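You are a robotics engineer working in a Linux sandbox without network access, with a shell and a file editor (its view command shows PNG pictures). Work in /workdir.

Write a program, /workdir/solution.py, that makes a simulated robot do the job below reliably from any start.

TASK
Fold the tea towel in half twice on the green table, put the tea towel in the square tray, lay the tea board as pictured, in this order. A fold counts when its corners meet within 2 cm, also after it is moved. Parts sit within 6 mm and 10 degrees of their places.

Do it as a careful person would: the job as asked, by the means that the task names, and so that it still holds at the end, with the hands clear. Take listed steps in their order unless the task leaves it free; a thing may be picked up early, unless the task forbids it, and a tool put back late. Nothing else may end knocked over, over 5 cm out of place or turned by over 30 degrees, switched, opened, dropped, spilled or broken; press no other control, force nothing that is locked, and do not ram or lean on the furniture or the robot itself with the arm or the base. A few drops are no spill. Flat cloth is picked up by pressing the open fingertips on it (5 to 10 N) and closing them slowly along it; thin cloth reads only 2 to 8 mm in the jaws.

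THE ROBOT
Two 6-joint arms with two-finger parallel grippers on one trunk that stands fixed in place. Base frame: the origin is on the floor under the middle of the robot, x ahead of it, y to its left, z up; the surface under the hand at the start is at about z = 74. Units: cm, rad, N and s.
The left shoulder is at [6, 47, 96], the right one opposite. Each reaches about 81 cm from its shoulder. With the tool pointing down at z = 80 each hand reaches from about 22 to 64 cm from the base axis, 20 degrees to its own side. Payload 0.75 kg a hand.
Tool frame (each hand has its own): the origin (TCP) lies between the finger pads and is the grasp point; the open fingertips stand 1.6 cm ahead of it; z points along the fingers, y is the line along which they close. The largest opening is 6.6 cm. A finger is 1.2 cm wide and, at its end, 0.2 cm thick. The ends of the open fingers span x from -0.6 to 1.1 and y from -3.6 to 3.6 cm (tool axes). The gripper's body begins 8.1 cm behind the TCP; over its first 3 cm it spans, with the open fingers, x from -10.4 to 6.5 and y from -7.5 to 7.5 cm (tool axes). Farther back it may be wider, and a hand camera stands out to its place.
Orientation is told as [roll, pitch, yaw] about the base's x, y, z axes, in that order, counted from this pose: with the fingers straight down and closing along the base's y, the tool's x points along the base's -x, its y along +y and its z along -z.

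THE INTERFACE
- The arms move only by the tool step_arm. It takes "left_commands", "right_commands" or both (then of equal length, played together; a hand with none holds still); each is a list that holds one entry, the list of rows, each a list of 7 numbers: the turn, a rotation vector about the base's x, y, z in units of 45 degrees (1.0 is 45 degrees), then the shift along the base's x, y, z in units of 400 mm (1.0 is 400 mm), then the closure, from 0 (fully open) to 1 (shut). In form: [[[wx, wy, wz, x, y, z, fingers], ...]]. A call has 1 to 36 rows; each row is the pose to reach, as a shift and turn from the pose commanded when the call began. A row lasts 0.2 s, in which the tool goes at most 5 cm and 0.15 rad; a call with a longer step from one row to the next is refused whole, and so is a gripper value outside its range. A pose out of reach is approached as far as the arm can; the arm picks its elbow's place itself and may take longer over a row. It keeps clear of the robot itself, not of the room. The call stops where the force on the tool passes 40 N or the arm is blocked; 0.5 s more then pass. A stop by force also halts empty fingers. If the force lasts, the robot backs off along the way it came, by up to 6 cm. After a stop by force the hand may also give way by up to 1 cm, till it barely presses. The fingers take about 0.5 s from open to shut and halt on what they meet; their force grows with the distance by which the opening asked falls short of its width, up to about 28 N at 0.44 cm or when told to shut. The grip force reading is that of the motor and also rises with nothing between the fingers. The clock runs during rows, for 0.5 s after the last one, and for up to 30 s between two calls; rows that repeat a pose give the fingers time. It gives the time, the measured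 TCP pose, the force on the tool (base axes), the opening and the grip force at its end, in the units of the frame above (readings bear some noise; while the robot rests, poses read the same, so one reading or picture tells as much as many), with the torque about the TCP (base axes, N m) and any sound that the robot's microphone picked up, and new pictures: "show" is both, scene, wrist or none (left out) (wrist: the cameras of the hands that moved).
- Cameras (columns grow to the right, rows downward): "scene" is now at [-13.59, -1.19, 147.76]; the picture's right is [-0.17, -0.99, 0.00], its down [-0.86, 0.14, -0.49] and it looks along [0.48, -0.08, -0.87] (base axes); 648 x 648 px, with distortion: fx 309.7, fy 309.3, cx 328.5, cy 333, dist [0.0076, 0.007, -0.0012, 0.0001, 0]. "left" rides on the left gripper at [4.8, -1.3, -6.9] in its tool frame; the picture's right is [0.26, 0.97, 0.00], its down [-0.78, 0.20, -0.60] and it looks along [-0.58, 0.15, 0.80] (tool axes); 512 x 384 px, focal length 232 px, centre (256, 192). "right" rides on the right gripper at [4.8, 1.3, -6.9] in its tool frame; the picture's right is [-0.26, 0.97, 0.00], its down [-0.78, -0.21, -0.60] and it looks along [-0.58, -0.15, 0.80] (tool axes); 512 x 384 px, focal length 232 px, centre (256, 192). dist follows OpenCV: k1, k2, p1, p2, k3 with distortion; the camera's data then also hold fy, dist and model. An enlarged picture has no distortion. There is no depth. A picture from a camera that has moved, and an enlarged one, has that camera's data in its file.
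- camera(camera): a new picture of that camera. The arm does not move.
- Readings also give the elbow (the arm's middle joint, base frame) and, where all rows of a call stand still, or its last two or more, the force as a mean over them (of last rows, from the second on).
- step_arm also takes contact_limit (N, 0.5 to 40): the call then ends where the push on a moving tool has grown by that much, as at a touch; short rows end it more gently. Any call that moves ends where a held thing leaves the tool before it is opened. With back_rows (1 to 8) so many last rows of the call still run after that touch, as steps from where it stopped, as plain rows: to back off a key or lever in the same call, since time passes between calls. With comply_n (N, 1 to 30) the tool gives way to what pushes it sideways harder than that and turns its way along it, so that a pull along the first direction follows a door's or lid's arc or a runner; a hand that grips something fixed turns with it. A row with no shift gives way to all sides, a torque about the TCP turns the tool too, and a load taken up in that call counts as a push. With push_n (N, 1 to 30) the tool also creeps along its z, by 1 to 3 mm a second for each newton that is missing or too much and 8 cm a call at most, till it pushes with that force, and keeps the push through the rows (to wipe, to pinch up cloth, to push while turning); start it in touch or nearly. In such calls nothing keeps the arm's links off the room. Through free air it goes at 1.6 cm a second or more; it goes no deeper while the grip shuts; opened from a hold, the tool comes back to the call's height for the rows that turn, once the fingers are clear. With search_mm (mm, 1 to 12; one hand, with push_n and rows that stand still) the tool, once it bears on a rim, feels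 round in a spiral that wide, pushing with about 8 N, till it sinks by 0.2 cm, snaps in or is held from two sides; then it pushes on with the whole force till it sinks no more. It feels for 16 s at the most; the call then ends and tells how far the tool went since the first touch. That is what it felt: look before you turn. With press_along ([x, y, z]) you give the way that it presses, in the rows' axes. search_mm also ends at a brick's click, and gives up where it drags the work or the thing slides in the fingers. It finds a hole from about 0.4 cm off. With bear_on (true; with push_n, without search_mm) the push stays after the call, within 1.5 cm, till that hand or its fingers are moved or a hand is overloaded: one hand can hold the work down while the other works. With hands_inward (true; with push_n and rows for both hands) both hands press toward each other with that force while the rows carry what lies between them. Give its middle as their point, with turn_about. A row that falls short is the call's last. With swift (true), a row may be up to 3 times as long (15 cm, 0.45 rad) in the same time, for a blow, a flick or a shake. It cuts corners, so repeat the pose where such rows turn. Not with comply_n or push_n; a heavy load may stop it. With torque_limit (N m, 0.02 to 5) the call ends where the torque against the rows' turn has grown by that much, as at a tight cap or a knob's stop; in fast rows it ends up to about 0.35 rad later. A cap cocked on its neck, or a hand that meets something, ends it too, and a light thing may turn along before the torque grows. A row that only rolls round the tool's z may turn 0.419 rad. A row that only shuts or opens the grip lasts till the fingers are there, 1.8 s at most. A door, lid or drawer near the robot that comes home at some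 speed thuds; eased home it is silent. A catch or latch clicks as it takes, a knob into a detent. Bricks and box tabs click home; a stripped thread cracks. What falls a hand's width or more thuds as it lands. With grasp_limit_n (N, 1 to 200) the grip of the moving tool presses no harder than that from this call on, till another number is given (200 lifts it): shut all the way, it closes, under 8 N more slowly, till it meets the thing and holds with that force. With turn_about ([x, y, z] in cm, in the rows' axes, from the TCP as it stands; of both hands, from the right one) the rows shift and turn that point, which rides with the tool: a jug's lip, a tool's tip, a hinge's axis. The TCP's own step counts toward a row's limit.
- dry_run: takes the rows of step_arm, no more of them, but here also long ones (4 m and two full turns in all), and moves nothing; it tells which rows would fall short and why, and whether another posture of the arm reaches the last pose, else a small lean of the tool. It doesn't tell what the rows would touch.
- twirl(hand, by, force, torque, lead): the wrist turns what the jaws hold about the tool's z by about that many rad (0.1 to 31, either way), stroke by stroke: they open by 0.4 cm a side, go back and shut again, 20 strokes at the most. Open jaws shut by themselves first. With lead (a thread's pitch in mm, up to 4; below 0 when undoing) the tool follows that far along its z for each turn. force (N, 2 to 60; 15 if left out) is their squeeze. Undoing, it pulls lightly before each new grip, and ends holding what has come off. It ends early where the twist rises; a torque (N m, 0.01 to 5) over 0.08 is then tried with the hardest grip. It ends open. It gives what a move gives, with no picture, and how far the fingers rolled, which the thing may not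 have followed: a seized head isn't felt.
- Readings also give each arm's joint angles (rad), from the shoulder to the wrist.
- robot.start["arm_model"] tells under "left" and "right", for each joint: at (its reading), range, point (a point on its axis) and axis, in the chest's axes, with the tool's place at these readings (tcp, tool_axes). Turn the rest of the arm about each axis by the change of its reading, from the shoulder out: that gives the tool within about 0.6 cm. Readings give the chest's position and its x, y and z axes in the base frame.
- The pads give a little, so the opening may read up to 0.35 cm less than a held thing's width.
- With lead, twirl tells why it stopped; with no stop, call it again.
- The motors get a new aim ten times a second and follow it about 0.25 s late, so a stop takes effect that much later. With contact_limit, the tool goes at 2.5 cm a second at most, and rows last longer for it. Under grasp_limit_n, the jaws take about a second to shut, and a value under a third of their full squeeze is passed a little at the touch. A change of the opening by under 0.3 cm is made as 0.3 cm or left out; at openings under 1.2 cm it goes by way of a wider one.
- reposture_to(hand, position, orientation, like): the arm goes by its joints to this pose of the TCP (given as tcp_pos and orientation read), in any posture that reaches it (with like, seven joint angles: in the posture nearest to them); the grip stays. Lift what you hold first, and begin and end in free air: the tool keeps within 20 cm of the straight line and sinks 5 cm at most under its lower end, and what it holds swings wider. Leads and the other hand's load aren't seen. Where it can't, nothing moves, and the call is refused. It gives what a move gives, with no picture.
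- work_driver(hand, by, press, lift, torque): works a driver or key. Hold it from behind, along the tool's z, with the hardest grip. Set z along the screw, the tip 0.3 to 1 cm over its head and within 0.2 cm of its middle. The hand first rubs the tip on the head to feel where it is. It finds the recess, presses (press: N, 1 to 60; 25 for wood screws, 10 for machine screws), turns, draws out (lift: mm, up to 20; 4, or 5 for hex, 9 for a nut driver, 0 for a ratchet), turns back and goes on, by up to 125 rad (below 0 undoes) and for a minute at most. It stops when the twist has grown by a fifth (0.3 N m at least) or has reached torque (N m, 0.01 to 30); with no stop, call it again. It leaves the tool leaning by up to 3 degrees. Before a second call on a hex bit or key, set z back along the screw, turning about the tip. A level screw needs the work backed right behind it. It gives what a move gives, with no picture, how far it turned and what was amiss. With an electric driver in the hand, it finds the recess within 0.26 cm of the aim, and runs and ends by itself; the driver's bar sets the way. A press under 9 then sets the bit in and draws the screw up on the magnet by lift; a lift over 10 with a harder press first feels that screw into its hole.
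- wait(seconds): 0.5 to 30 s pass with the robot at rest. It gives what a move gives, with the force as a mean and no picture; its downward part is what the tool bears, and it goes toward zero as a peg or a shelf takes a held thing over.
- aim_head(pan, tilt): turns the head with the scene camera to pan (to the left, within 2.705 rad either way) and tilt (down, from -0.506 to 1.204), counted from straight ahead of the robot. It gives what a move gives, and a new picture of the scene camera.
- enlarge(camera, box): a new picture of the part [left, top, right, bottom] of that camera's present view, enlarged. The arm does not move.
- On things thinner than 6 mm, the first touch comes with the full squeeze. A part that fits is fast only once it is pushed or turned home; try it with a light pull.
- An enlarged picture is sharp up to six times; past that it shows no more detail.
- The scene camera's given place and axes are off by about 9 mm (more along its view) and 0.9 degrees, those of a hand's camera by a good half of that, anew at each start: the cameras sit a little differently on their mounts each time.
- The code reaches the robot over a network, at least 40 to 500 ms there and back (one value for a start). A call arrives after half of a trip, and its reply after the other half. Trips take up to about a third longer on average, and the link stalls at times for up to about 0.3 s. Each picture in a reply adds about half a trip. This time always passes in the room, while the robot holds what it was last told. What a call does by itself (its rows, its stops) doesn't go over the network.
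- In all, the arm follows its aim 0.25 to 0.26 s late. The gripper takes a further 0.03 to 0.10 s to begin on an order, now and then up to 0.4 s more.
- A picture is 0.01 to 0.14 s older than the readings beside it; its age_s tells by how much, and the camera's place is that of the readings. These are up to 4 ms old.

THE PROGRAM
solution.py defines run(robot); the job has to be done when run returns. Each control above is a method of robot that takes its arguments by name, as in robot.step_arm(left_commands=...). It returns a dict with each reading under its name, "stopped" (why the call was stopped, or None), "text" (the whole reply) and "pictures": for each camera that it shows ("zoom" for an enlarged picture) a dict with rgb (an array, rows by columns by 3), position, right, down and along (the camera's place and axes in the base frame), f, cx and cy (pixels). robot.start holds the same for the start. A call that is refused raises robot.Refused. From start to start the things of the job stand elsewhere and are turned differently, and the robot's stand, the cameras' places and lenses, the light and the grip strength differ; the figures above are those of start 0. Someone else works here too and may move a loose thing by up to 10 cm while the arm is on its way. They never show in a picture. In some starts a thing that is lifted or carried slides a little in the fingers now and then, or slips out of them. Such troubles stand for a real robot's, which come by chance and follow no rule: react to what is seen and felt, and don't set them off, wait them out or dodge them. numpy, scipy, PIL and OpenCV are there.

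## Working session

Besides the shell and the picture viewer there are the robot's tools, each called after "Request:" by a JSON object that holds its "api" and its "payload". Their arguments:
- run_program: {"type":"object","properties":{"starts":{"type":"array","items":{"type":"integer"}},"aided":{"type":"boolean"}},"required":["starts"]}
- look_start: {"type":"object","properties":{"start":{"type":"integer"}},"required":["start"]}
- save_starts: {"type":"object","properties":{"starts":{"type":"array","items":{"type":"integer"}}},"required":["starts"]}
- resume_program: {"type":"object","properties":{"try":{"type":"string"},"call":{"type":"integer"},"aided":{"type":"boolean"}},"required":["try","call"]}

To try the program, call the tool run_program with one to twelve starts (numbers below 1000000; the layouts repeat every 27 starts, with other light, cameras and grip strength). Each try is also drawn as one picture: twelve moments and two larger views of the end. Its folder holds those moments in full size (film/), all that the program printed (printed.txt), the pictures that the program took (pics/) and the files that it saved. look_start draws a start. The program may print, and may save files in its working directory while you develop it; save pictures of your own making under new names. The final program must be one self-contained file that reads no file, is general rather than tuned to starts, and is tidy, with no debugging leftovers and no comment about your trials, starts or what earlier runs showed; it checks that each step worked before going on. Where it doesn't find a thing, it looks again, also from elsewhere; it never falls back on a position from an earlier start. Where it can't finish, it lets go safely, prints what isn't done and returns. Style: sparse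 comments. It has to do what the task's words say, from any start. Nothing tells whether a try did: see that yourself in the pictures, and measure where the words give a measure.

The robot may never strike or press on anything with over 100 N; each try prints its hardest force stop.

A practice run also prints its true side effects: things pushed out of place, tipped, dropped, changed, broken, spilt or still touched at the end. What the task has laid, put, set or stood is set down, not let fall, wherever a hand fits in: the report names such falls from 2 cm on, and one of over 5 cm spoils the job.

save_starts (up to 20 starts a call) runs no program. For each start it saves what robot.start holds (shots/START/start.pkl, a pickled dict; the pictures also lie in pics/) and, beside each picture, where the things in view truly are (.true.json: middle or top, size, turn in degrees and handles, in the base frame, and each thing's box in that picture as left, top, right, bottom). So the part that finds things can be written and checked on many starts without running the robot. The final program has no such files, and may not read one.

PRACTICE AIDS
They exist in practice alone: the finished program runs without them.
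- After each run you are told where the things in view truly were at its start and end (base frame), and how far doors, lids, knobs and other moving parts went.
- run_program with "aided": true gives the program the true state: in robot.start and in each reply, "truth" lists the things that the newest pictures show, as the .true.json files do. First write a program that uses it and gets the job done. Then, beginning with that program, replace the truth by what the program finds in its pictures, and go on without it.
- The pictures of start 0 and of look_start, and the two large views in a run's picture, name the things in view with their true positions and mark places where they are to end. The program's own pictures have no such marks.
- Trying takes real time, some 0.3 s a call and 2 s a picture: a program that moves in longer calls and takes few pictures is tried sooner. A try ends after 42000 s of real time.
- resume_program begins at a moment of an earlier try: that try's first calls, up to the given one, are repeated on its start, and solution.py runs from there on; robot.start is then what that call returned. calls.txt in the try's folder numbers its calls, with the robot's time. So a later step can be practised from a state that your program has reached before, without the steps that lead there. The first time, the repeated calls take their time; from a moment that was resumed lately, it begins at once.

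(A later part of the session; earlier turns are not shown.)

```bash
cd /workdir; sed -n 280,668p src/h_folder.py
```

```text
            rig.move({hand: [(rig.position(hand) + 3 * UP, None, None), (None, None, width + 0.4 * (attempt + 1))]
                      for hand in empty}, rows=2)
        return not empty

    def release(self, hands, width=3.0, sweep=np.zeros(2)):
        """Open the fingers, moving by sweep meanwhile, and take the hands away."""
        rig = self.rig
        dips = {hand: width / 2 * abs(rig.axes(hand)[2, 1]) for hand in hands}
        rig.move({hand: [(rig.position(hand) + at(sweep, dips[hand]), None, width)] for hand in hands}, rows=4)
        self.leave(hands)

    def unpinch(self, sweep):
        """Open the fingers while they press on the cloth and sweep on, which irons out what they held."""
        rig = self.rig
        ends = {hand: rig.position(hand) + at(sweep, 0.0) for hand in HANDS}
        low = [hand for hand in HANDS if self.tips(hand)[2] < TABLE + 2
               and self.room.spare(ends[hand] - (self.tips(hand)[2] - TABLE - 0.5) * UP, rig.axes(hand), 4.0) > 0.3]
        if len(low) < 2:
            rig.move({hand: [(None, None, 3.0)] for hand in HANDS if hand not in low}, rows=4)
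        if low:
            rig.move({hand: [(None, None, None)] for hand in low}, rows=4, push_n=3.0, **PRESSING)
            rig.move({hand: [(ends[hand] + (rig.position(hand) - ends[hand]) * UP, None, 4.0)] for hand in low},
                     rows=6, push_n=3.0, **PRESSING)
        self.leave(HANDS)

    def leave(self, hands):
        rig = self.rig
        rig.move({hand: [(rig.position(hand) + 3 * UP - 3 * rig.axes(hand)[:, 2], None, None)] for hand in hands}, rows=2)
        rig.park()

    def put_down(self):
        """Lay down whatever the hands still hold, on the folding place."""
        rig = self.rig
        hands = [hand for hand in HANDS if self.holds(hand)]
        if len(hands) == 1 and self.tips(hands[0])[2] > TABLE + 8:
            rig.park([other(hands[0])])
            return self.trail(hands[0])
        if hands:
            rig.move({hand: [(rig.position(hand) - max(self.tips(hand)[2] - TABLE - 2, 0) * UP, None, None)]
                      for hand in hands}, speed=2.5)
        return self.release(HANDS)

    # ------------------------------------------------------------ spreading

    def fetch(self, cloth):
        """Press on the crumpled towel and slide it to where both hands reach all round it."""
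        goal = np.array([self.place[0] + 1, np.clip(0, self.place[1] - 5, self.place[1] + 5)])
        ways = [(cost + self.effort([{hand: replace(grip, xy=goal).pose()}]), hand, grip) for hand in HANDS
                for cost, grip in self.grips_at(hand, cloth.middle, bearing(hand, cloth.middle), (0.0, -0.3, 0.3))[:4]]
        cost, hand, grip = min(ways, key=lambda way: way[0], default=(np.inf,) * 3)
        if cost == np.inf or norm(goal - cloth.middle) < 4:
            return False
        self.hover({hand: grip}, JAW)
        if self.press({hand: grip}, 3.0):
            self.rig.go(hand, at(goal - cloth.middle, 0.0) + self.rig.position(hand), speed=1.0, push_n=3.0, **PRESSING)
        self.leave([hand])
        return True

    def trail(self, hand):
        """Let the towel hang from one hand and draw it out across the folding place."""
        yaw = bearing(hand, self.place)
        strokes = []
        for nearer, direction in product((0, 4, 8), heading(np.arange(0.4, 6.3, np.pi / 4))):
            middle = self.place + [-nearer / 2, SIDE[hand] * nearer]
            stroke = [{hand: holding(hand, middle + along * direction, height, yaw)}
                      for along, height in ((-12, 38), (-12, 38), (-9, 29), (-1, 19), (7, 9), (11, 4), (11, 1.5))]
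            strokes.append((self.effort(stroke) + 0.5 * nearer, stroke))
        if self.follow([{hand: holding(hand, blend(self.tips(hand)[:2], self.place, 0.5), 37, yaw)}], speed=3):
            self.follow(cheapest(strokes)[1], speed=2.2)
        self.release([hand])

    def spread_by_one(self, cloth, attempt):
        """Draw the towel out by a corner, or by what looks most like one."""
        ways = []
        for index, bend, match in cloth.tips:
            xy = cloth.outline[index] + (4.5 if match > 0.9 else 2.5) * left_of(cloth.tangents[index])
            for hand in HANDS:
                for cost, grip in self.grips_at(hand, xy, bearing(hand, xy), (0.0, -0.6, 0.6))[:1]:
                    ways.append((0.1 * cost - match - 0.1 * bend - 0.3 * (match > 0.9), hand, grip))
        if not ways:
            raise Trouble("the towel is out of reach")
        _, hand, grip = sorted(ways, key=lambda way: way[0])[attempt % 3 % len(ways)]
        if self.pinch({hand: grip}, 3.6):
            above = holding(hand, blend(grip.xy, cloth.middle, 0.6), 18, grip.yaw, grip.lean)
            self.follow([{hand: grip.pose(4)}, {hand: above}], speed=2.5)
        self.put_down()

    def hanging(self, ahead, height, span, tilt=0.0):
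        """Both hands holding the towel across the folding place, some way ahead of its middle."""
        return {hand: holding(hand, self.place + [ahead, side * span / 2], height, -side * np.pi / 2,
                              [tilt, -side * inward_lean(span)]) for hand, side in SIDE.items()}

    def lifting(self, grips, middle):
        """From the pinches up to where the towel hangs free, across the folding place."""
        centre = (grips["left"].xy + grips["right"].xy) / 2
        chord = grips["left"].xy - grips["right"].xy
        span, spin = norm(chord) - 0.6, wrap(np.pi / 2 - angle_of(chord))
        steps = [poses(grips, 3)]
        for xy, height, part in ((blend(centre, middle, 0.3), 10, 0.05), (blend(centre, middle, 0.7), 18, 0.2),
                                 (blend(middle, self.place, 0.2), 24, 0.4), (blend(middle, self.place, 0.5), 28, 0.6),
                                 (blend(middle, self.place, 0.8), 30, 0.8), (self.place, 30, 1.0)):
            across = heading(angle_of(chord) + part * spin)
            steps.append({})
            for hand, side in SIDE.items():
                grip = grips[hand]
                yaw = grip.yaw + part * (spin + wrap(-side * np.pi / 2 - spin - grip.yaw))
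                lean = blend(grip.lean, -side * inward_lean(span) * across, min(1, 2 * part))
                steps[-1][hand] = holding(hand, xy + side * span / 2 * across, height, yaw, lean)
        return steps

    def raised(self, step):
        """A step with each hand lifted a little where it would touch something."""
        rises = np.arange(0, 3.6, 0.5)
        return {hand: (position + next((rise for rise in rises if self.room.spare(position + rise * UP, axes, 3.0) > 0.3), 0) * UP, axes)
                for hand, (position, axes) in step.items()}

    def laying(self, span, sense):
        """The cost and the poses of a stroke that lays the hanging towel down, as long as the hands reach.

        Coming down, the hands point onward and go back a little, so that the hem does not get under the towel.
        """
        drop = TOWEL - INSET - 1.7
        parts = np.array([0, 0, 0.04, 0.17, 0.35, 0.58, 0.78, 0.9, 1.03, 1.02, 0.96])
        heights = (drop + 5, drop + 5, drop + 2.8, drop, drop - 3.7, drop - 8.2, 10.5, 7.5, 4.2, 2.2, 0.9)
        tilts = sense * np.array([0, 0, 0, 0, 0, 0.15, 0.35, 0.55, 0.7, 0.65, 0.1])
        edge = self.edge - self.place[0]
        ends = sense * np.array([-17, 9.3])
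        best = np.inf, None
        for shift, share in product((0, 1.5, 3, 4.5, 7, 10), (1.0, 0.5)):
            first, last = np.maximum(ends - shift, np.minimum(ends, edge + (0.5 if sense > 0 else 8.5)))
            level = [self.hanging(ahead, height, span, tilt)
                     for ahead, height, tilt in zip(blend(first, last, parts), heights, share * tilts)]
            steps = list(map(self.raised, level))
            cost = self.effort(steps, 3.0) + 0.2 * shift + 0.6 * (np.ptp(ends) - abs(last - first)) + 3 * (1 - share)
            cost += 0.6 * sum(steps[-1][hand][0][2] - level[-1][hand][0][2] for hand in HANDS)
            best = (cost, steps) if cost < best[0] else best
            if best[0] < 0.2 * shift + 1.5:
                break
        return best

    def plan_spreading(self, cloth, flip=False, crosswise=0.0):
        """The best way to lift the towel with both hands: the grips, the sense of the stroke, whether it is taut."""
        @cache
        def ways(hand, index, sector):
            xy = cloth.outline[index] + INSET * left_of(cloth.tangents[index])
            return self.grips_at(hand, xy, sector * 0.05, (0.0, -0.25, 0.25, -0.5, 0.5))[:16]

        strokes = {sense: self.laying(18.0, sense)[0] + 2.5 * (sense < 0) for sense in (1, -1)}
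        best, plan = -np.inf, None
        for worth, first, second, taut in islice(cloth.pairs(crosswise), 120):
            if worth < best + 2:
                break
            along = angle_of(cloth.outline[second] - cloth.outline[first])
            yaws = along + np.clip(wrap(angle_of(cloth.tangents[[first, second]]) - along), -0.5, 0.5) + [0, np.pi]
            for side, hands in ((1, HANDS[::-1]), (-1, HANDS)):
                if side * np.sin(along) < -0.35:
                    continue
                sense = -side if flip else side
                choices = {hand: ways(hand, index, round(yaw / 0.05)) for hand, index, yaw in zip(hands, (first, second), yaws)}
                for cost, grips in islice(together(**choices), 3):
                    cost += self.effort(self.lifting(grips, cloth.middle), 0.5) + strokes[sense] - min(strokes.values())
                    if worth - cost > best:
                        best, plan = worth - cost, (grips, sense, taut)
        return plan

    def span(self):
        return norm(self.tips("left") - self.tips("right"))

    def stretch(self):
        """Draw the hands apart till the cloth between them holds them back."""
        span = self.span()
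        while span < 23 and all(map(self.holds, HANDS)):
            before = span
            stopped = not self.follow([self.hanging(0, 30, span + 2)], rows=3)
            span = self.span()
            if stopped or span < before + 1.0:
                return span - 1.0
        return span

    def spread_by_two(self, cloth, grips, sense, taut):
        """Lift the towel with both hands and lay it down in one stroke that smooths it."""
        if self.pinch(grips, 3.4) and self.lift(self.lifting(grips, cloth.middle)):
            _, stroke = self.laying(self.span() if taut else self.stretch(), sense)
            if stroke and all(map(self.holds, HANDS)) and self.follow(stroke, speed=2.2):
                return self.unpinch(3.0 * sense * AHEAD)
        return self.put_down()

    def touches(self, hand, xy, floor=TABLE):
        """The ways to press a fingertip on a point with their costs, the best first."""
        return self.grips_at(hand, xy, bearing(hand, xy), (0.0, -0.4, 0.4, -0.8, 0.8), floor=floor)

    def slide(self, grips, shifts):
        """Press fingertips on the cloth and slide each through its shifts."""
        rig = self.rig
        self.hover(grips, 0.8)
        if self.press(grips, 3.0):
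            ways = {hand: rig.position(hand) + at(np.atleast_2d(shifts[hand]), 0.0) for hand in grips}
            speed = np.clip(max(np.abs(shift).max() for shift in shifts.values()) / 10, 0.5, 1.2)
            rig.move({hand: [(point, None, None) for point in way] for hand, way in ways.items()},
                     speed=speed, push_n=3.0, **PRESSING)
        self.leave(list(grips))

    def smooth(self, cloth, tried):
        """Pull the ends of a side apart that lie too near to each other; tells whether there is such a side."""
        ends = cloth.ends.copy()
        ends[cloth.ears] = cloth.corners[cloth.ears]
        points = ends + (2.2 + 2 * np.isin(range(4), cloth.ears))[:, None] * unit(cloth.middle - ends)
        touches = [{hand: self.touches(hand, point)[:12] for hand in HANDS} for point in points]
        plans = []
        for first, second in permutations(range(4), 2):
            slack = TOWEL - min(norm(ends[first] - ends[second]), norm(cloth.corners[first] - cloth.corners[second]) + 0.2)
            outward, side = unit(points[first] - points[second]), frozenset((first, second))
            if (first - second) % 2 == 0 or not 1.25 + 0.25 * bool(cloth.ears) < slack < tried.get(side, np.inf) - 0.3:
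                continue
            for cost, grips in islice(together(touches[first]["left"], touches[second]["right"], 4.0), int(outward[1] > -0.5)):
                shifts = {hand: sense * (slack / 2 + 1.3) * outward for hand, sense in SIDE.items()}
                plans.append((0.3 * cost - slack, side, slack, grips, shifts))
            for hand in HANDS if slack > 1.5 else ():
                for cost, grip in touches[first][hand][:1]:
                    plans.append((6 + 0.3 * cost - 0.5 * (outward @ AHEAD), side, slack, {hand: grip}, {hand: min(slack + 1, 6) * outward}))
        for _, side, slack, grips, shifts in sorted(plans, key=lambda plan: plan[0]):
            if self.effort([{hand: replace(grip, xy=grip.xy + 0.6 * shifts[hand]).pose() for hand, grip in grips.items()}], 0.8) < np.inf:
                tried[side] = slack
                self.slide(grips, shifts)
                return True
        return False

    def rub(self, cloth, ear):
        """Roll out a corner that is turned over on top, while the other hand holds the towel down."""
        corner = cloth.corners[ear]
        outward, lack = unit(corner - cloth.middle), norm(cloth.outline - corner).min()
        shift = (2 * lack + 1) * outward
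        plans = []
        for hand, turned in product(HANDS, (0.0, -0.3, 0.3)):
            start, pin = corner - (2 * lack - 0.3) * outward, corner - 25 * heading(angle_of(outward) + turned)
            ways = {hand: [(cost + self.effort([{hand: replace(grip, xy=start + 0.7 * shift).pose()}], 0.8), grip)
                           for cost, grip in self.touches(hand, start)[:25]], other(hand): self.touches(other(hand), pin)[:12]}
            plans += [(cost + 3 * abs(turned), hand, grips) for cost, grips in islice(together(**ways, gap=4.0), 1) if cost < np.inf]
        for _, hand, grips in sorted(plans, key=lambda plan: plan[0])[:1]:
            self.slide(grips, {hand: shift, other(hand): np.zeros(2)})
        return bool(plans)

    def cure(self, cloth, tried):
        """Do something against the flaws of the open towel; tells whether anything was left to try."""
        if self.smooth(cloth, tried):
            return True
        for ear in cloth.ears:
            if ear not in tried and "comb" not in tried:
                tried[ear] = 0
                if self.rub(cloth, ear):
                    return True
        if "comb" in tried or not self.comb(cloth):
            return False
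        tried.clear()
        tried["comb"] = 0
        return True

    def drag(self, points, shifts):
        """Slide the whole towel by a point for each hand; tells whether the hands reach that."""
        def reachable(hand, point, way):
            ways = [(cost + self.effort([{hand: replace(grip, xy=point + shift).pose()} for shift in way], 0.8), grip)
                    for cost, grip in self.touches(hand, point)[:25]]
            return [way for way in ways if way[0] < np.inf]

        for _, grips in islice(together(*map(reachable, HANDS, points, shifts)), 1):
            self.slide(grips, dict(zip(HANDS, shifts)))
            return True
        return False

    def swivel(self, cloth, sense):
        """Give the towel a quarter turn on the spot."""
        for share in (0.72, 0.6, 0.5):
            arms = share * (cloth.corners[[3, 1] if sense > 0 else [0, 2]] - cloth.middle)
            angles = angle_of(arms)[:, None] + sense * np.linspace(0, np.pi / 2, 6)[1:]
            if self.drag(cloth.middle + arms, norm(arms)[:, None, None] * heading(angles) - arms[:, None]):
                return True
        return False

    def comb(self, cloth):
        """Slide a hem out over the table's edge and back: the edge turns out a corner that is tucked under."""
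        if not cloth.ears or min(cloth.ears) > 1 and not self.swivel(cloth, 1 if 3 in cloth.ears else -1):
            return False
        if min(cloth.ears) > 1:
            cloth = self.prepare()
        near, far = cloth.corners[:2], cloth.corners[:1:-1]
        way = min(max(x + 3.8 - self.scene.front_edge(y) for x, y in near[[k for k in cloth.ears if k < 2] or [0, 1]]), 16)
        sides = [blend(near, near[::-1], 0.15), blend(far, far[::-1], 0.15)]
        if any(self.drag(blend(*sides, part), [[-way * AHEAD]] * 2) for part in (0.25, 0.35, 0.45)):
            cloth = self.prepare()
            far = cloth.outline[[np.argmax(cloth.outline @ [1, side]) for side in (1, -1)]]
            self.drag(far + 5 * unit(cloth.middle - far), [[(self.place[0] + 9.7 - far[:, 0].mean() + 3.5) * AHEAD]] * 2)
        return True

    def lies_flat(self, cloth, leniency):
        if cloth.area < 0.9 * TOWEL ** 2 or cloth.ears and leniency < 2:
            return False
        _, stray, lack = cloth.flaws(TOWEL, TOWEL)
        slack = TOWEL - sum(norm(points - np.roll(points, 1, 0)) for points in (cloth.ends, cloth.corners)) / 2
        return slack.max() < 1.3 * leniency and stray < 1.2 * leniency and lack < 1.3 * leniency

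    def retrieve(self, cloth):
        """Take the towel back out of the tray."""
        ways = [way for part in (0.0, 0.25, 0.5) for point in blend(cloth.middle, cloth.corners, part)
                for way in self.grips_at("left", point, bearing("left", point), (0.0, -0.3, 0.3, -0.6, 0.6), floor=TRAY_FLOOR)[:1]]
        if not ways:
            raise Trouble("the towel is out of reach")
        grip = cheapest(ways)[1]
        if self.pinch({"left": grip}, 3.6):
            self.lift([{"left": grip.pose(3)}, *({"left": holding("left", blend(grip.xy, self.place, part), height, grip.yaw, grip.lean)}
                                                 for part, height in ((0.0, 18), (0.15, 35)))])
        self.put_down()

    def spread(self):
        cloth = self.prepare()
        for _ in range(3):
            if within(self.scene.tray, TRAY_SIZE, cloth.middle):
                self.retrieve(cloth)
                cloth = self.prepare()
        if cloth.area < 0.6 * TOWEL ** 2 and self.fetch(cloth):
            cloth = self.prepare()
        for attempt in range(10):
            tried = {}
            for _ in range(7):
                if self.lies_flat(cloth, 1 + 0.1 * attempt) or not cloth.is_open or not self.cure(cloth, tried):
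                    break
                cloth = self.prepare()
            if self.lies_flat(cloth, 1.35 + 0.1 * attempt):
                return cloth
            plan = self.plan_spreading(cloth, bool(cloth.ears) and "comb" in tried, 8.0 * np.clip(attempt - 1, 0, 2))
            if plan:
                self.spread_by_two(cloth, *plan)
            else:
                self.spread_by_one(cloth, attempt)
            cloth = self.prepare()
        raise Trouble("the towel could not be spread")

    def iron(self, cloth, diagonal, least, beyond):
        """Stretch a diagonal of the flat towel if it is slack by some amount; gives the towel as it then lies."""
        slack = TOWEL * np.sqrt(2) - norm(np.subtract(*cloth.ends[diagonal]))
        for part, inset in product((0.0, 0.2, 0.35), (3, 5, 7)) if slack > least else ():
            pair = np.vstack([cloth.ends[:2], blend(cloth.ends[2:], cloth.ends[1::-1], part)])[diagonal]
            outward = unit(pair - pair[::-1])
            if self.drag(pair - inset * outward, (slack / 2 + beyond) * outward[:, None]):
                return self.prepare()
        return cloth

    # ------------------------------------------------------------ folding

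    def halving(self, grips, span, strip, far, bow, tilt):
        """Lift the towel by its middle line, turn that till one hand is ahead and lay both halves down to its left."""
        near, left = other(far), left_of(heading(strip[2]))
        centre, chord = (grips[near].xy + grips[far].xy) / 2, grips[far].xy - grips[near].xy

        def step(xy, height, part, back=0.0):
            yaw = blend(angle_of(chord), strip[2], part)
            return {hand: holding(hand, xy + SIDE[hand] * SIDE[far] * span / 2 * heading(yaw), height, yaw,
                                  blend(grips[hand].lean, bow * (hand == near) * heading(yaw), part) + back * left)
                    for hand in HANDS}

        lift = [step(centre, height, 0) for height in (3, 10, 16.5)]
        lift += [step(blend(centre, strip[:2] + 14.5 * left, part), 16.5, part) for part in (*np.linspace(0.1, 1, 10), 1, 1)]
        stroke = ((13, 14.5, 0), (3.5, 10.2, 0.2), (-1, 6.4, 0.6), (-5, 3, 1), (-6.1, 1.0, 1))
        return lift, [step(strip[:2] + y * left, height, 1, share * tilt) for y, height, share in stroke]

    def plan_halving(self, cloth, far):
        """The cost, the grips and the way of the first fold; the strip comes to lie at its place if there is room."""
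        middles, across = cloth.middle_line()
        ahead = {far: 0.25 - 0.35 * SIDE[far], other(far): 0.25 - 0.5 * SIDE[far]}
        ways = {hand: self.grips_at(hand, middle + 1.9 * SIDE[hand] * across + ahead[hand] * left_of(across),
                                    angle_of(-SIDE[far] * across), (0.0, -0.15, 0.15)) for hand, middle in zip(HANDS, middles)}
        strips = []
        for shift, slant in product(Grid((-1.5, -7.5), (6.5, 5), 1.5).xy.reshape(-1, 2), (0.0, -0.25, -0.5)):
            strip, off = np.append(self.strip + shift, slant), norm(shift) - 10 * slant
            swept = np.append(on_board(strip, np.array([0, 3.0])), slant)
            strips.append((self.crowding(swept, (TOWEL, 20)) + min(off, 2 + 0.15 * off), strip))
        best = np.inf, None, None
        for cost, grips in islice(together(**ways), 1):
            for extra, strip in sorted(strips, key=lambda way: way[0]):
                for bow, tilt in product((0.4, 0.15, 0.0), (0.6, 0.2)) if cost + extra < best[0] else ():
                    lift, lay = self.halving(grips, TOWEL - 3.5, strip, far, bow, tilt)
                    upright = sum(0.6 - min(axes[:2, 2] @ left_of(heading(strip[2])), 0.6) for _, axes in lay[-1].values())
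                    effort = self.effort(lift + lay, 3.0, 2.0) + 0.4 - bow + 1.5 * upright
                    best = cheapest([best, (cost + extra + effort, grips, (strip, far, bow, tilt))])
        return best

    def fold_once(self, cloth):
        """Fold the flat towel in half, or only slide it nearer if the hands cannot do that where it lies."""
        cost, grips, way = self.plan_halving(cloth, "right")
        if cost > 16:
```

```bash
cd /workdir; cat src/g_cloth.py src/i_main.py; cat exp/r22.py; cat exp/w1.py; cat var.txt; ls exp | tail -50
```

```text
# ---------------------------------------------------------------- seeing the towel

TOWEL = 28.5
CHECK = 3.45
PACE = 0.25


def printed(u, v):
    """How dark the checks are at places on the towel, counted from its white corner."""
    first, second = (np.clip(0.5 + (0.775 - np.abs((w + 0.45) % CHECK - CHECK / 2)) / 0.2, 0, 1) for w in (u, v))
    return first + second + 1.2 * first * second


def standardised(samples):
    return unit(samples - samples.mean(-1, keepdims=True))


def patch(along, across, step=0.2):
    return Grid((along[0], across[0]), (along[1] + 0.01, across[1] + 0.01), step).xy.reshape(-1, 2)


def crossing(first, second):
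    """Where two lines meet, each given as a point and a normal."""
    return np.linalg.solve([first[1], second[1]], [first[0] @ first[1], second[0] @ second[1]])


class Cloth:
    """The towel seen from above: its outline, counter-clockwise, and where that is hem and corner."""

    def __init__(self, view, centre, floor, others, ground):
        self.grid = grid = Grid(centre[:2] - 30, centre[:2] + 30, 0.1)
        red, light, blue = np.moveaxis(grid.rectify(view, view.levels, floor + 0.1), -1, 0)
        self.ink = blue - red - light
        self.mask = towel_patch(view, grid, others, ground[MAP.index(grid.xy)], floor + 0.1)
        if not self.mask.any():
            raise Trouble("the towel is not in sight")
        contours = cv2.findContours(np.uint8(self.mask.T), cv2.RETR_EXTERNAL, cv2.CHAIN_APPROX_NONE)[0]
        points = grid.low + grid.step * max(contours, key=len)[::-1, 0]
        points = ndimage.gaussian_filter1d(points, 1.5, axis=0, mode="wrap")
        way = np.cumsum(norm(points - np.roll(points, 1, 0)))
        self.outline = np.stack([np.interp(np.arange(way[0], way[-1], PACE), way, v) for v in points.T], 1)
        self.tangents = unit(ndimage.gaussian_filter1d(self.outline, 1 / PACE, axis=0, order=1, mode="wrap"))
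        self.middle, self.area = grid.xy[self.mask].mean(0), self.mask.sum() * grid.step ** 2

    def likeness(self, origins, directions, points, patterns):
        """How well patches laid at origins along directions match each pattern, at best over small turns and shifts."""
        best = -1.0
        for angle in (-0.14, -0.07, 0.0, 0.07, 0.14):
            along = heading(angle_of(directions) + angle)[:, None]
            for shift in (-0.15, 0.0, 0.15):
                xy = origins[:, None] + points[:, :1] * along + (points[:, 1:] + shift) * left_of(along)
                seen = sample(self.ink, (xy - self.grid.low)[..., ::-1] / self.grid.step)
                best = np.maximum(best, standardised(seen) @ standardised(patterns).T)
        return best

    @cached_property
    def hems(self):
        """For each point of the outline, its likeness to the towel's white hem and to its blue one."""
        points = patch((-1.9, 1.9), (0.15, 2.95))
        u, v = points.T
        patterns = [printed(u + phase, depth) for depth in (v, TOWEL - v) for phase in np.arange(16) * CHECK / 16]
        return self.likeness(self.outline, self.tangents, points, np.array(patterns)).reshape(-1, 2, 16).max(-1)

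    @cached_property
    def tips(self):
        """The outline's sharp points as (index, turn of the outline there, likeness to a corner of the towel)."""
        arm = int(2.2 / PACE)
        onward, back = (unit(np.roll(self.outline, -k, 0) - self.outline) for k in (arm, -arm))
        bend = wrap(angle_of(onward) - angle_of(-back))
        index = np.flatnonzero((bend > 0.7) & (bend == ndimage.maximum_filter1d(bend, 2 * arm + 1, mode="wrap")))
        points = patch((0.15, 3.0), (0.15, 3.0))
        u, v = points.T
        patterns = np.array([printed(a, b) for a in (u, TOWEL - u) for b in (v, TOWEL - v)])
        along = heading(angle_of(onward + back)[index] - np.pi / 4)
        match = np.max([self.likeness(self.outline[index] + shift * along, along, points, patterns)
                        for shift in (-0.3, -0.15, 0.0)], (0, 2))
        return list(zip(index, bend[index], match))

    def pairs(self, crosswise=0.0):
        """Pairs of outline points to lift the towel by, the best first: (worth, first, second, known to be taut).

        Points on a hem are better than points on a fold, and best if they lie on the same hem.
        Pairs that lie one ahead of the other are worth so much more as crosswise says.
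        """
        count, likeness, kind = len(self.outline), self.hems.max(1), self.hems.argmax(1)
        corners, tips = (np.array([index for index, _, match in self.tips if match > least], int) for least in (0.9, 0.72))
        cramped = 4 - np.min(cdist(self.outline, self.outline[tips]), 1, initial=4)
        first, second = np.mgrid[:count:2, :count:2].reshape(2, -1)
        chord, steps = self.outline[second] - self.outline[first], (second - first) % count
        length, hem = norm(chord), np.clip((likeness - 0.72) / 0.18, 0, 1)
        askew = sum(np.abs(wrap(angle_of(self.tangents[index]) - angle_of(chord))) for index in (first, second))
        hemmed = np.cumsum(np.tile(likeness > 0.85, 2)) * PACE
        hemmed = hemmed[first + steps] - hemmed[first]
        same = ((kind[first] == kind[second]) & (steps * PACE < 27)
                & np.all((corners - first[:, None]) % count > steps[:, None], 1))
        straight = np.clip(1.2 - askew, 0, 1)
        alone = 5 * hem - 1.2 * cramped
        worth = (0.5 * np.minimum(length, 41 - length) + alone[first] + alone[second]
                 + same * hem[first] * hem[second] * (3 + straight * (5 + 0.3 * np.minimum(hemmed, 20))))
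        for start, end in zip(corners, np.roll(corners, -1)):
            whole = (end - start) % count
            if norm(self.outline[end] - self.outline[start]) > max(TOWEL - 3.5, whole * PACE - 3.5):
                worth += 6 * ((first - start) % count + steps < whole)
        worth += crosswise * unit(chord)[:, 0] ** 2
        worth[(length < 8) | (length > 26) | (2 * steps > count)] = -np.inf
        taut = same & (straight == 1) & (hemmed > length - 2)
        while worth.max(initial=-np.inf) > -np.inf:
            best = np.argmax(worth)
            yield worth[best], first[best], second[best], taut[best]
            worth[np.abs(first - first[best]) + np.abs(second - second[best]) < 2.5 / PACE] = -np.inf

    def side(self, outward, low=-0.35, high=0.35):
        """A line along part of the side that faces a direction, as a point and its outward normal."""
        ahead, aside = self.outline @ outward, self.outline @ left_of(outward)
        share = (aside - aside.min()) / np.ptp(aside) - 0.5
        facing = (share > low) & (share < high) & (self.tangents @ left_of(outward) > 0.7)
        points = self.outline[facing & (ahead > np.max(ahead[facing], initial=-np.inf) - 3)]
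        if len(points) < 6:
            raise Trouble("the towel has no straight side")
        dx, dy, x, y = cv2.fitLine(np.float32(points), cv2.DIST_L1, 0, 0.01, 0.01)[:, 0].astype(float)
        normal = np.array([dy, -dx])
        return np.array([x, y]), normal * np.sign(normal @ outward)

    @cached_property
    def corners(self):
        """Where the four sides meet: near left, near right, far right, far left."""
        yaw = wrap(4 * enclosing_box(self.outline)[0][2]) / 4
        sides = [self.side(heading(yaw + quarter * np.pi / 2)) for quarter in (1, 2, 3, 0)]
        return np.array([crossing(sides[k], sides[(k + 1) % 4]) for k in range(4)])

    def end(self, sense):
        """The left and the right corner of the near (-1) or the far (1) end, from the sides right next to them."""
        ahead = heading(wrap(4 * enclosing_box(self.outline)[0][2]) / 4)
        hem = self.side(sense * ahead, -0.42, 0.42)
        return [crossing(hem, self.side(side * left_of(ahead), *sorted(-side * sense * np.array([0.12, 0.45])))) for side in (1, -1)]

    @cached_property
    def ends(self):
        """For each of the corners, the tip of the outline near it that is most like a corner of the towel."""
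        index, _, match = map(np.array, zip(*self.tips))
        return self.outline[index[np.argmax(match - 0.08 * cdist(self.corners, self.outline[index]), 1)]]

    @property
    def is_open(self):
        """Whether it lies spread out but for some pleats."""
        return self.area > 0.76 * TOWEL ** 2 and norm(self.ends - np.roll(self.ends, 1, 0)).min() > TOWEL - 9

    @cached_property
    def ears(self):
        """The corners that are turned over."""
        if not self.is_open:
            return []
        index, _, match = map(np.array, zip(*self.tips))
        lack = cdist(self.corners, self.outline)
        return [k for k in range(4) if 0.85 < lack[k].min() < 6.5 and not np.any((match > 0.88) & (lack[k, index] < 3.5))]

    def flaws(self, width, length):
        """How far the sides differ from a rectangle's, how far the outline strays, and the worst lack at a corner."""
        corners = self.corners
        sides = np.roll(corners, -1, 0) - corners
        inside = np.min([(self.outline - corner) @ left_of(unit(side)) for corner, side in zip(corners, sides)], 0)
        lack = [norm(self.outline - corner).min() for corner in corners]
        return norm(sides) - [width, length, width, length], np.abs(inside).max(), max(lack)

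    def beyond(self, point, outward):
        """How far the side that runs near a point lies beyond it; infinite if none does."""
        ahead, aside = ((self.outline - point) @ np.c_[outward, left_of(outward)]).T
        near = ahead[(np.abs(aside) < 2.5) & (np.abs(ahead) < 4)]
        return np.median(near) if len(near) else np.inf

    def evenness(self):
        """The worst local likeness of the top face to one even pattern of checks."""
        inside = shrunk(self.mask, 12)
        ink = (self.ink - self.ink[inside].mean()) * inside
        yaw = enclosing_box(self.outline)[0][2]
        pattern = 0.0
        for axis in (yaw, yaw + np.pi / 2):
            waves = np.exp(2j * np.pi / CHECK * self.grid.xy[inside] @ heading(axis + np.arange(-0.2, 0.21, 0.02)).T)
            parts = ink[inside] @ waves
            pattern += np.real(waves * np.conj(parts))[:, np.argmax(np.abs(parts))]
        model = np.zeros(ink.shape)
        model[inside] = pattern
        both, first, second = (self.grid.ring_mean(image, 0, 2.6)[inside] for image in (ink * model, ink ** 2, model ** 2))
        return np.min(both / np.sqrt(first * second))

    def whiteness(self, outward):
        """Near 1 if the side that faces a direction is the white hem, near -1 if the opposite one is."""
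        facing = self.tangents @ left_of(outward)
        white, blue = np.maximum(self.hems - 0.75, 0).T
        return np.tanh(np.sum((white - blue) * np.sign(facing) * (np.abs(facing) > 0.9)) / 3)

    def halfway(self, near, far, inward):
        """The middle of a side: there a white stripe ends, as counted from the white hem."""
        along, shifts = unit(far - near), np.arange(-1.7, 1.71, 0.05)
        points = (near + far) / 2 + shifts[:, None] * along
        xy = points[:, None] + np.arange(0.6, 4, 0.1)[:, None] * inward
        rise = np.mean(self.grid.read(self.ink, xy + 0.15 * along) - self.grid.read(self.ink, xy - 0.15 * along), 1)
        middle = points[np.argmax((np.abs(rise) + self.whiteness(-along) * rise) * np.exp(-shifts ** 2 / 3))]
        rim = self.outline[np.argmin(norm(self.outline - middle))]
        return middle + ((rim - middle) @ inward) * inward

    def middle_line(self):
        """The middles of the left and the right side, and the direction from the one to the other."""
        near_left, near_right, far_right, far_left = self.corners
        across = unit(near_right + far_right - near_left - far_left)
        return [self.halfway(near_left, far_left, across), self.halfway(near_right, far_right, -across)], across


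# ---------------------------------------------------------------- the job

HEAD_AIMS = ((-0.08, 0.87), (-0.2, 0.92), (0.03, 0.8))


def look_round(rig):
    """Calibrate on the tea board and map the table; where that fails, again with the head turned otherwise."""
    for pan, tilt in HEAD_AIMS:
        rig.park()
        rig.aim_head(pan, tilt)
        try:
            panorama = rig.raw_panorama()
            return Scene(rig, calibrate(rig, panorama), rig.calibrated("scene", panorama))
        except Trouble as trouble:
            failure = trouble
    raise failure


def give_up(rig):
    """Lower whatever a hand still grips till it touches, and let go."""
    for hand in HANDS:
        if rig.closure[hand] == 1:
            rig.go(hand, at(rig.position(hand), TABLE + 2.5), contact_limit=15)
            rig.go(hand, opening=min(JAW, rig.opening(hand) + 2), rows=3)


def run(robot):
    rig = Rig(robot)
    undone = ["fold the towel twice and put it in the tray", "lay the tea board"]
    try:
        scene = look_round(rig)
        porter = Porter(rig, scene)
        for step in (Folder(rig, scene, porter).fold_and_stow, porter.lay_board):
            step()
            undone.pop(0)
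    except (Trouble, robot.Refused) as trouble:
        print(f"Not done: {'; '.join(undone)} ({trouble}).")
        give_up(rig)
    rig.park()
def run(robot): whole(robot,1050,3,force={59:3,72:3,54:3,55:2,78:2,70:1}.get(start_number()),board_until=850)
def run(robot):
    a=open('/workdir/var.txt').read().split(); s,st,var=a[0],a[1],a[2]
    robot,rig,scene,F=resume(robot,f'/workdir/runs/080_start{s}/st{st}.pkl',False); rig.closure['left']=1.; h='left'
    rig.aim[h]=rig.joints(h)-sag(rig.joints(h))
    def sh(tag,wrist=True):
        p=rig.position(h)+TIP*rig.axes(h)[:,2]; snap(rig,scene.tray[:2],tag,15); c=towel_truth(rig)
        print(tag,'tip',np.round(p-[0,0,TABLE],1),'jaw',rig.opening(h),'corners',np.round(c.mean(0)-[0,0,TABLE],1),np.round(c[:,2]-TABLE,1),'mis',mism(rig)[-1],'mid-tray',np.round(np.array(robot.truth['tea towel']['centre'][:2])-robot.gauge-scene.tray[:2],1))
        if wrist: snap(rig,p[:2],tag+'L',6.5,p[2]+1.0,h)
    sh('a'); p,ax=rig.pose(h); back=at(-unit(ax[:2,2]),0.); up=ax[:,1]*np.sign(ax[2,1]); print('pitch',np.arccos(-ax[2,2]),'up',up)
    exec(open(f'/workdir/exp/v{var}.py').read(),globals(),dict(locals()))
    sh('z',False)
99 267 1
e10.py
e11.py
e12.py
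e13.py
e14.py
e15.py
e16.py
e17.py
e18.py
e19.py
e2.py
e20.py
e21.py
e22.py
e23.py
e24.py
e25.py
e26.py
e27.py
e28.py
e3.py
e4.py
e5.py
e6.py
e7.py
e8.py
e9.py
h_folder_old.txt
lib0.py
p.py
r14.py
r15.py
r16.py
r17.py
r18.py
r19.py
r20.py
r21.py
r22.py
t2.py
t3.py
t4.py
t5.py
t6.py
t7.py
t8.py
tl.py
v0.py
v1.py
w1.py
```

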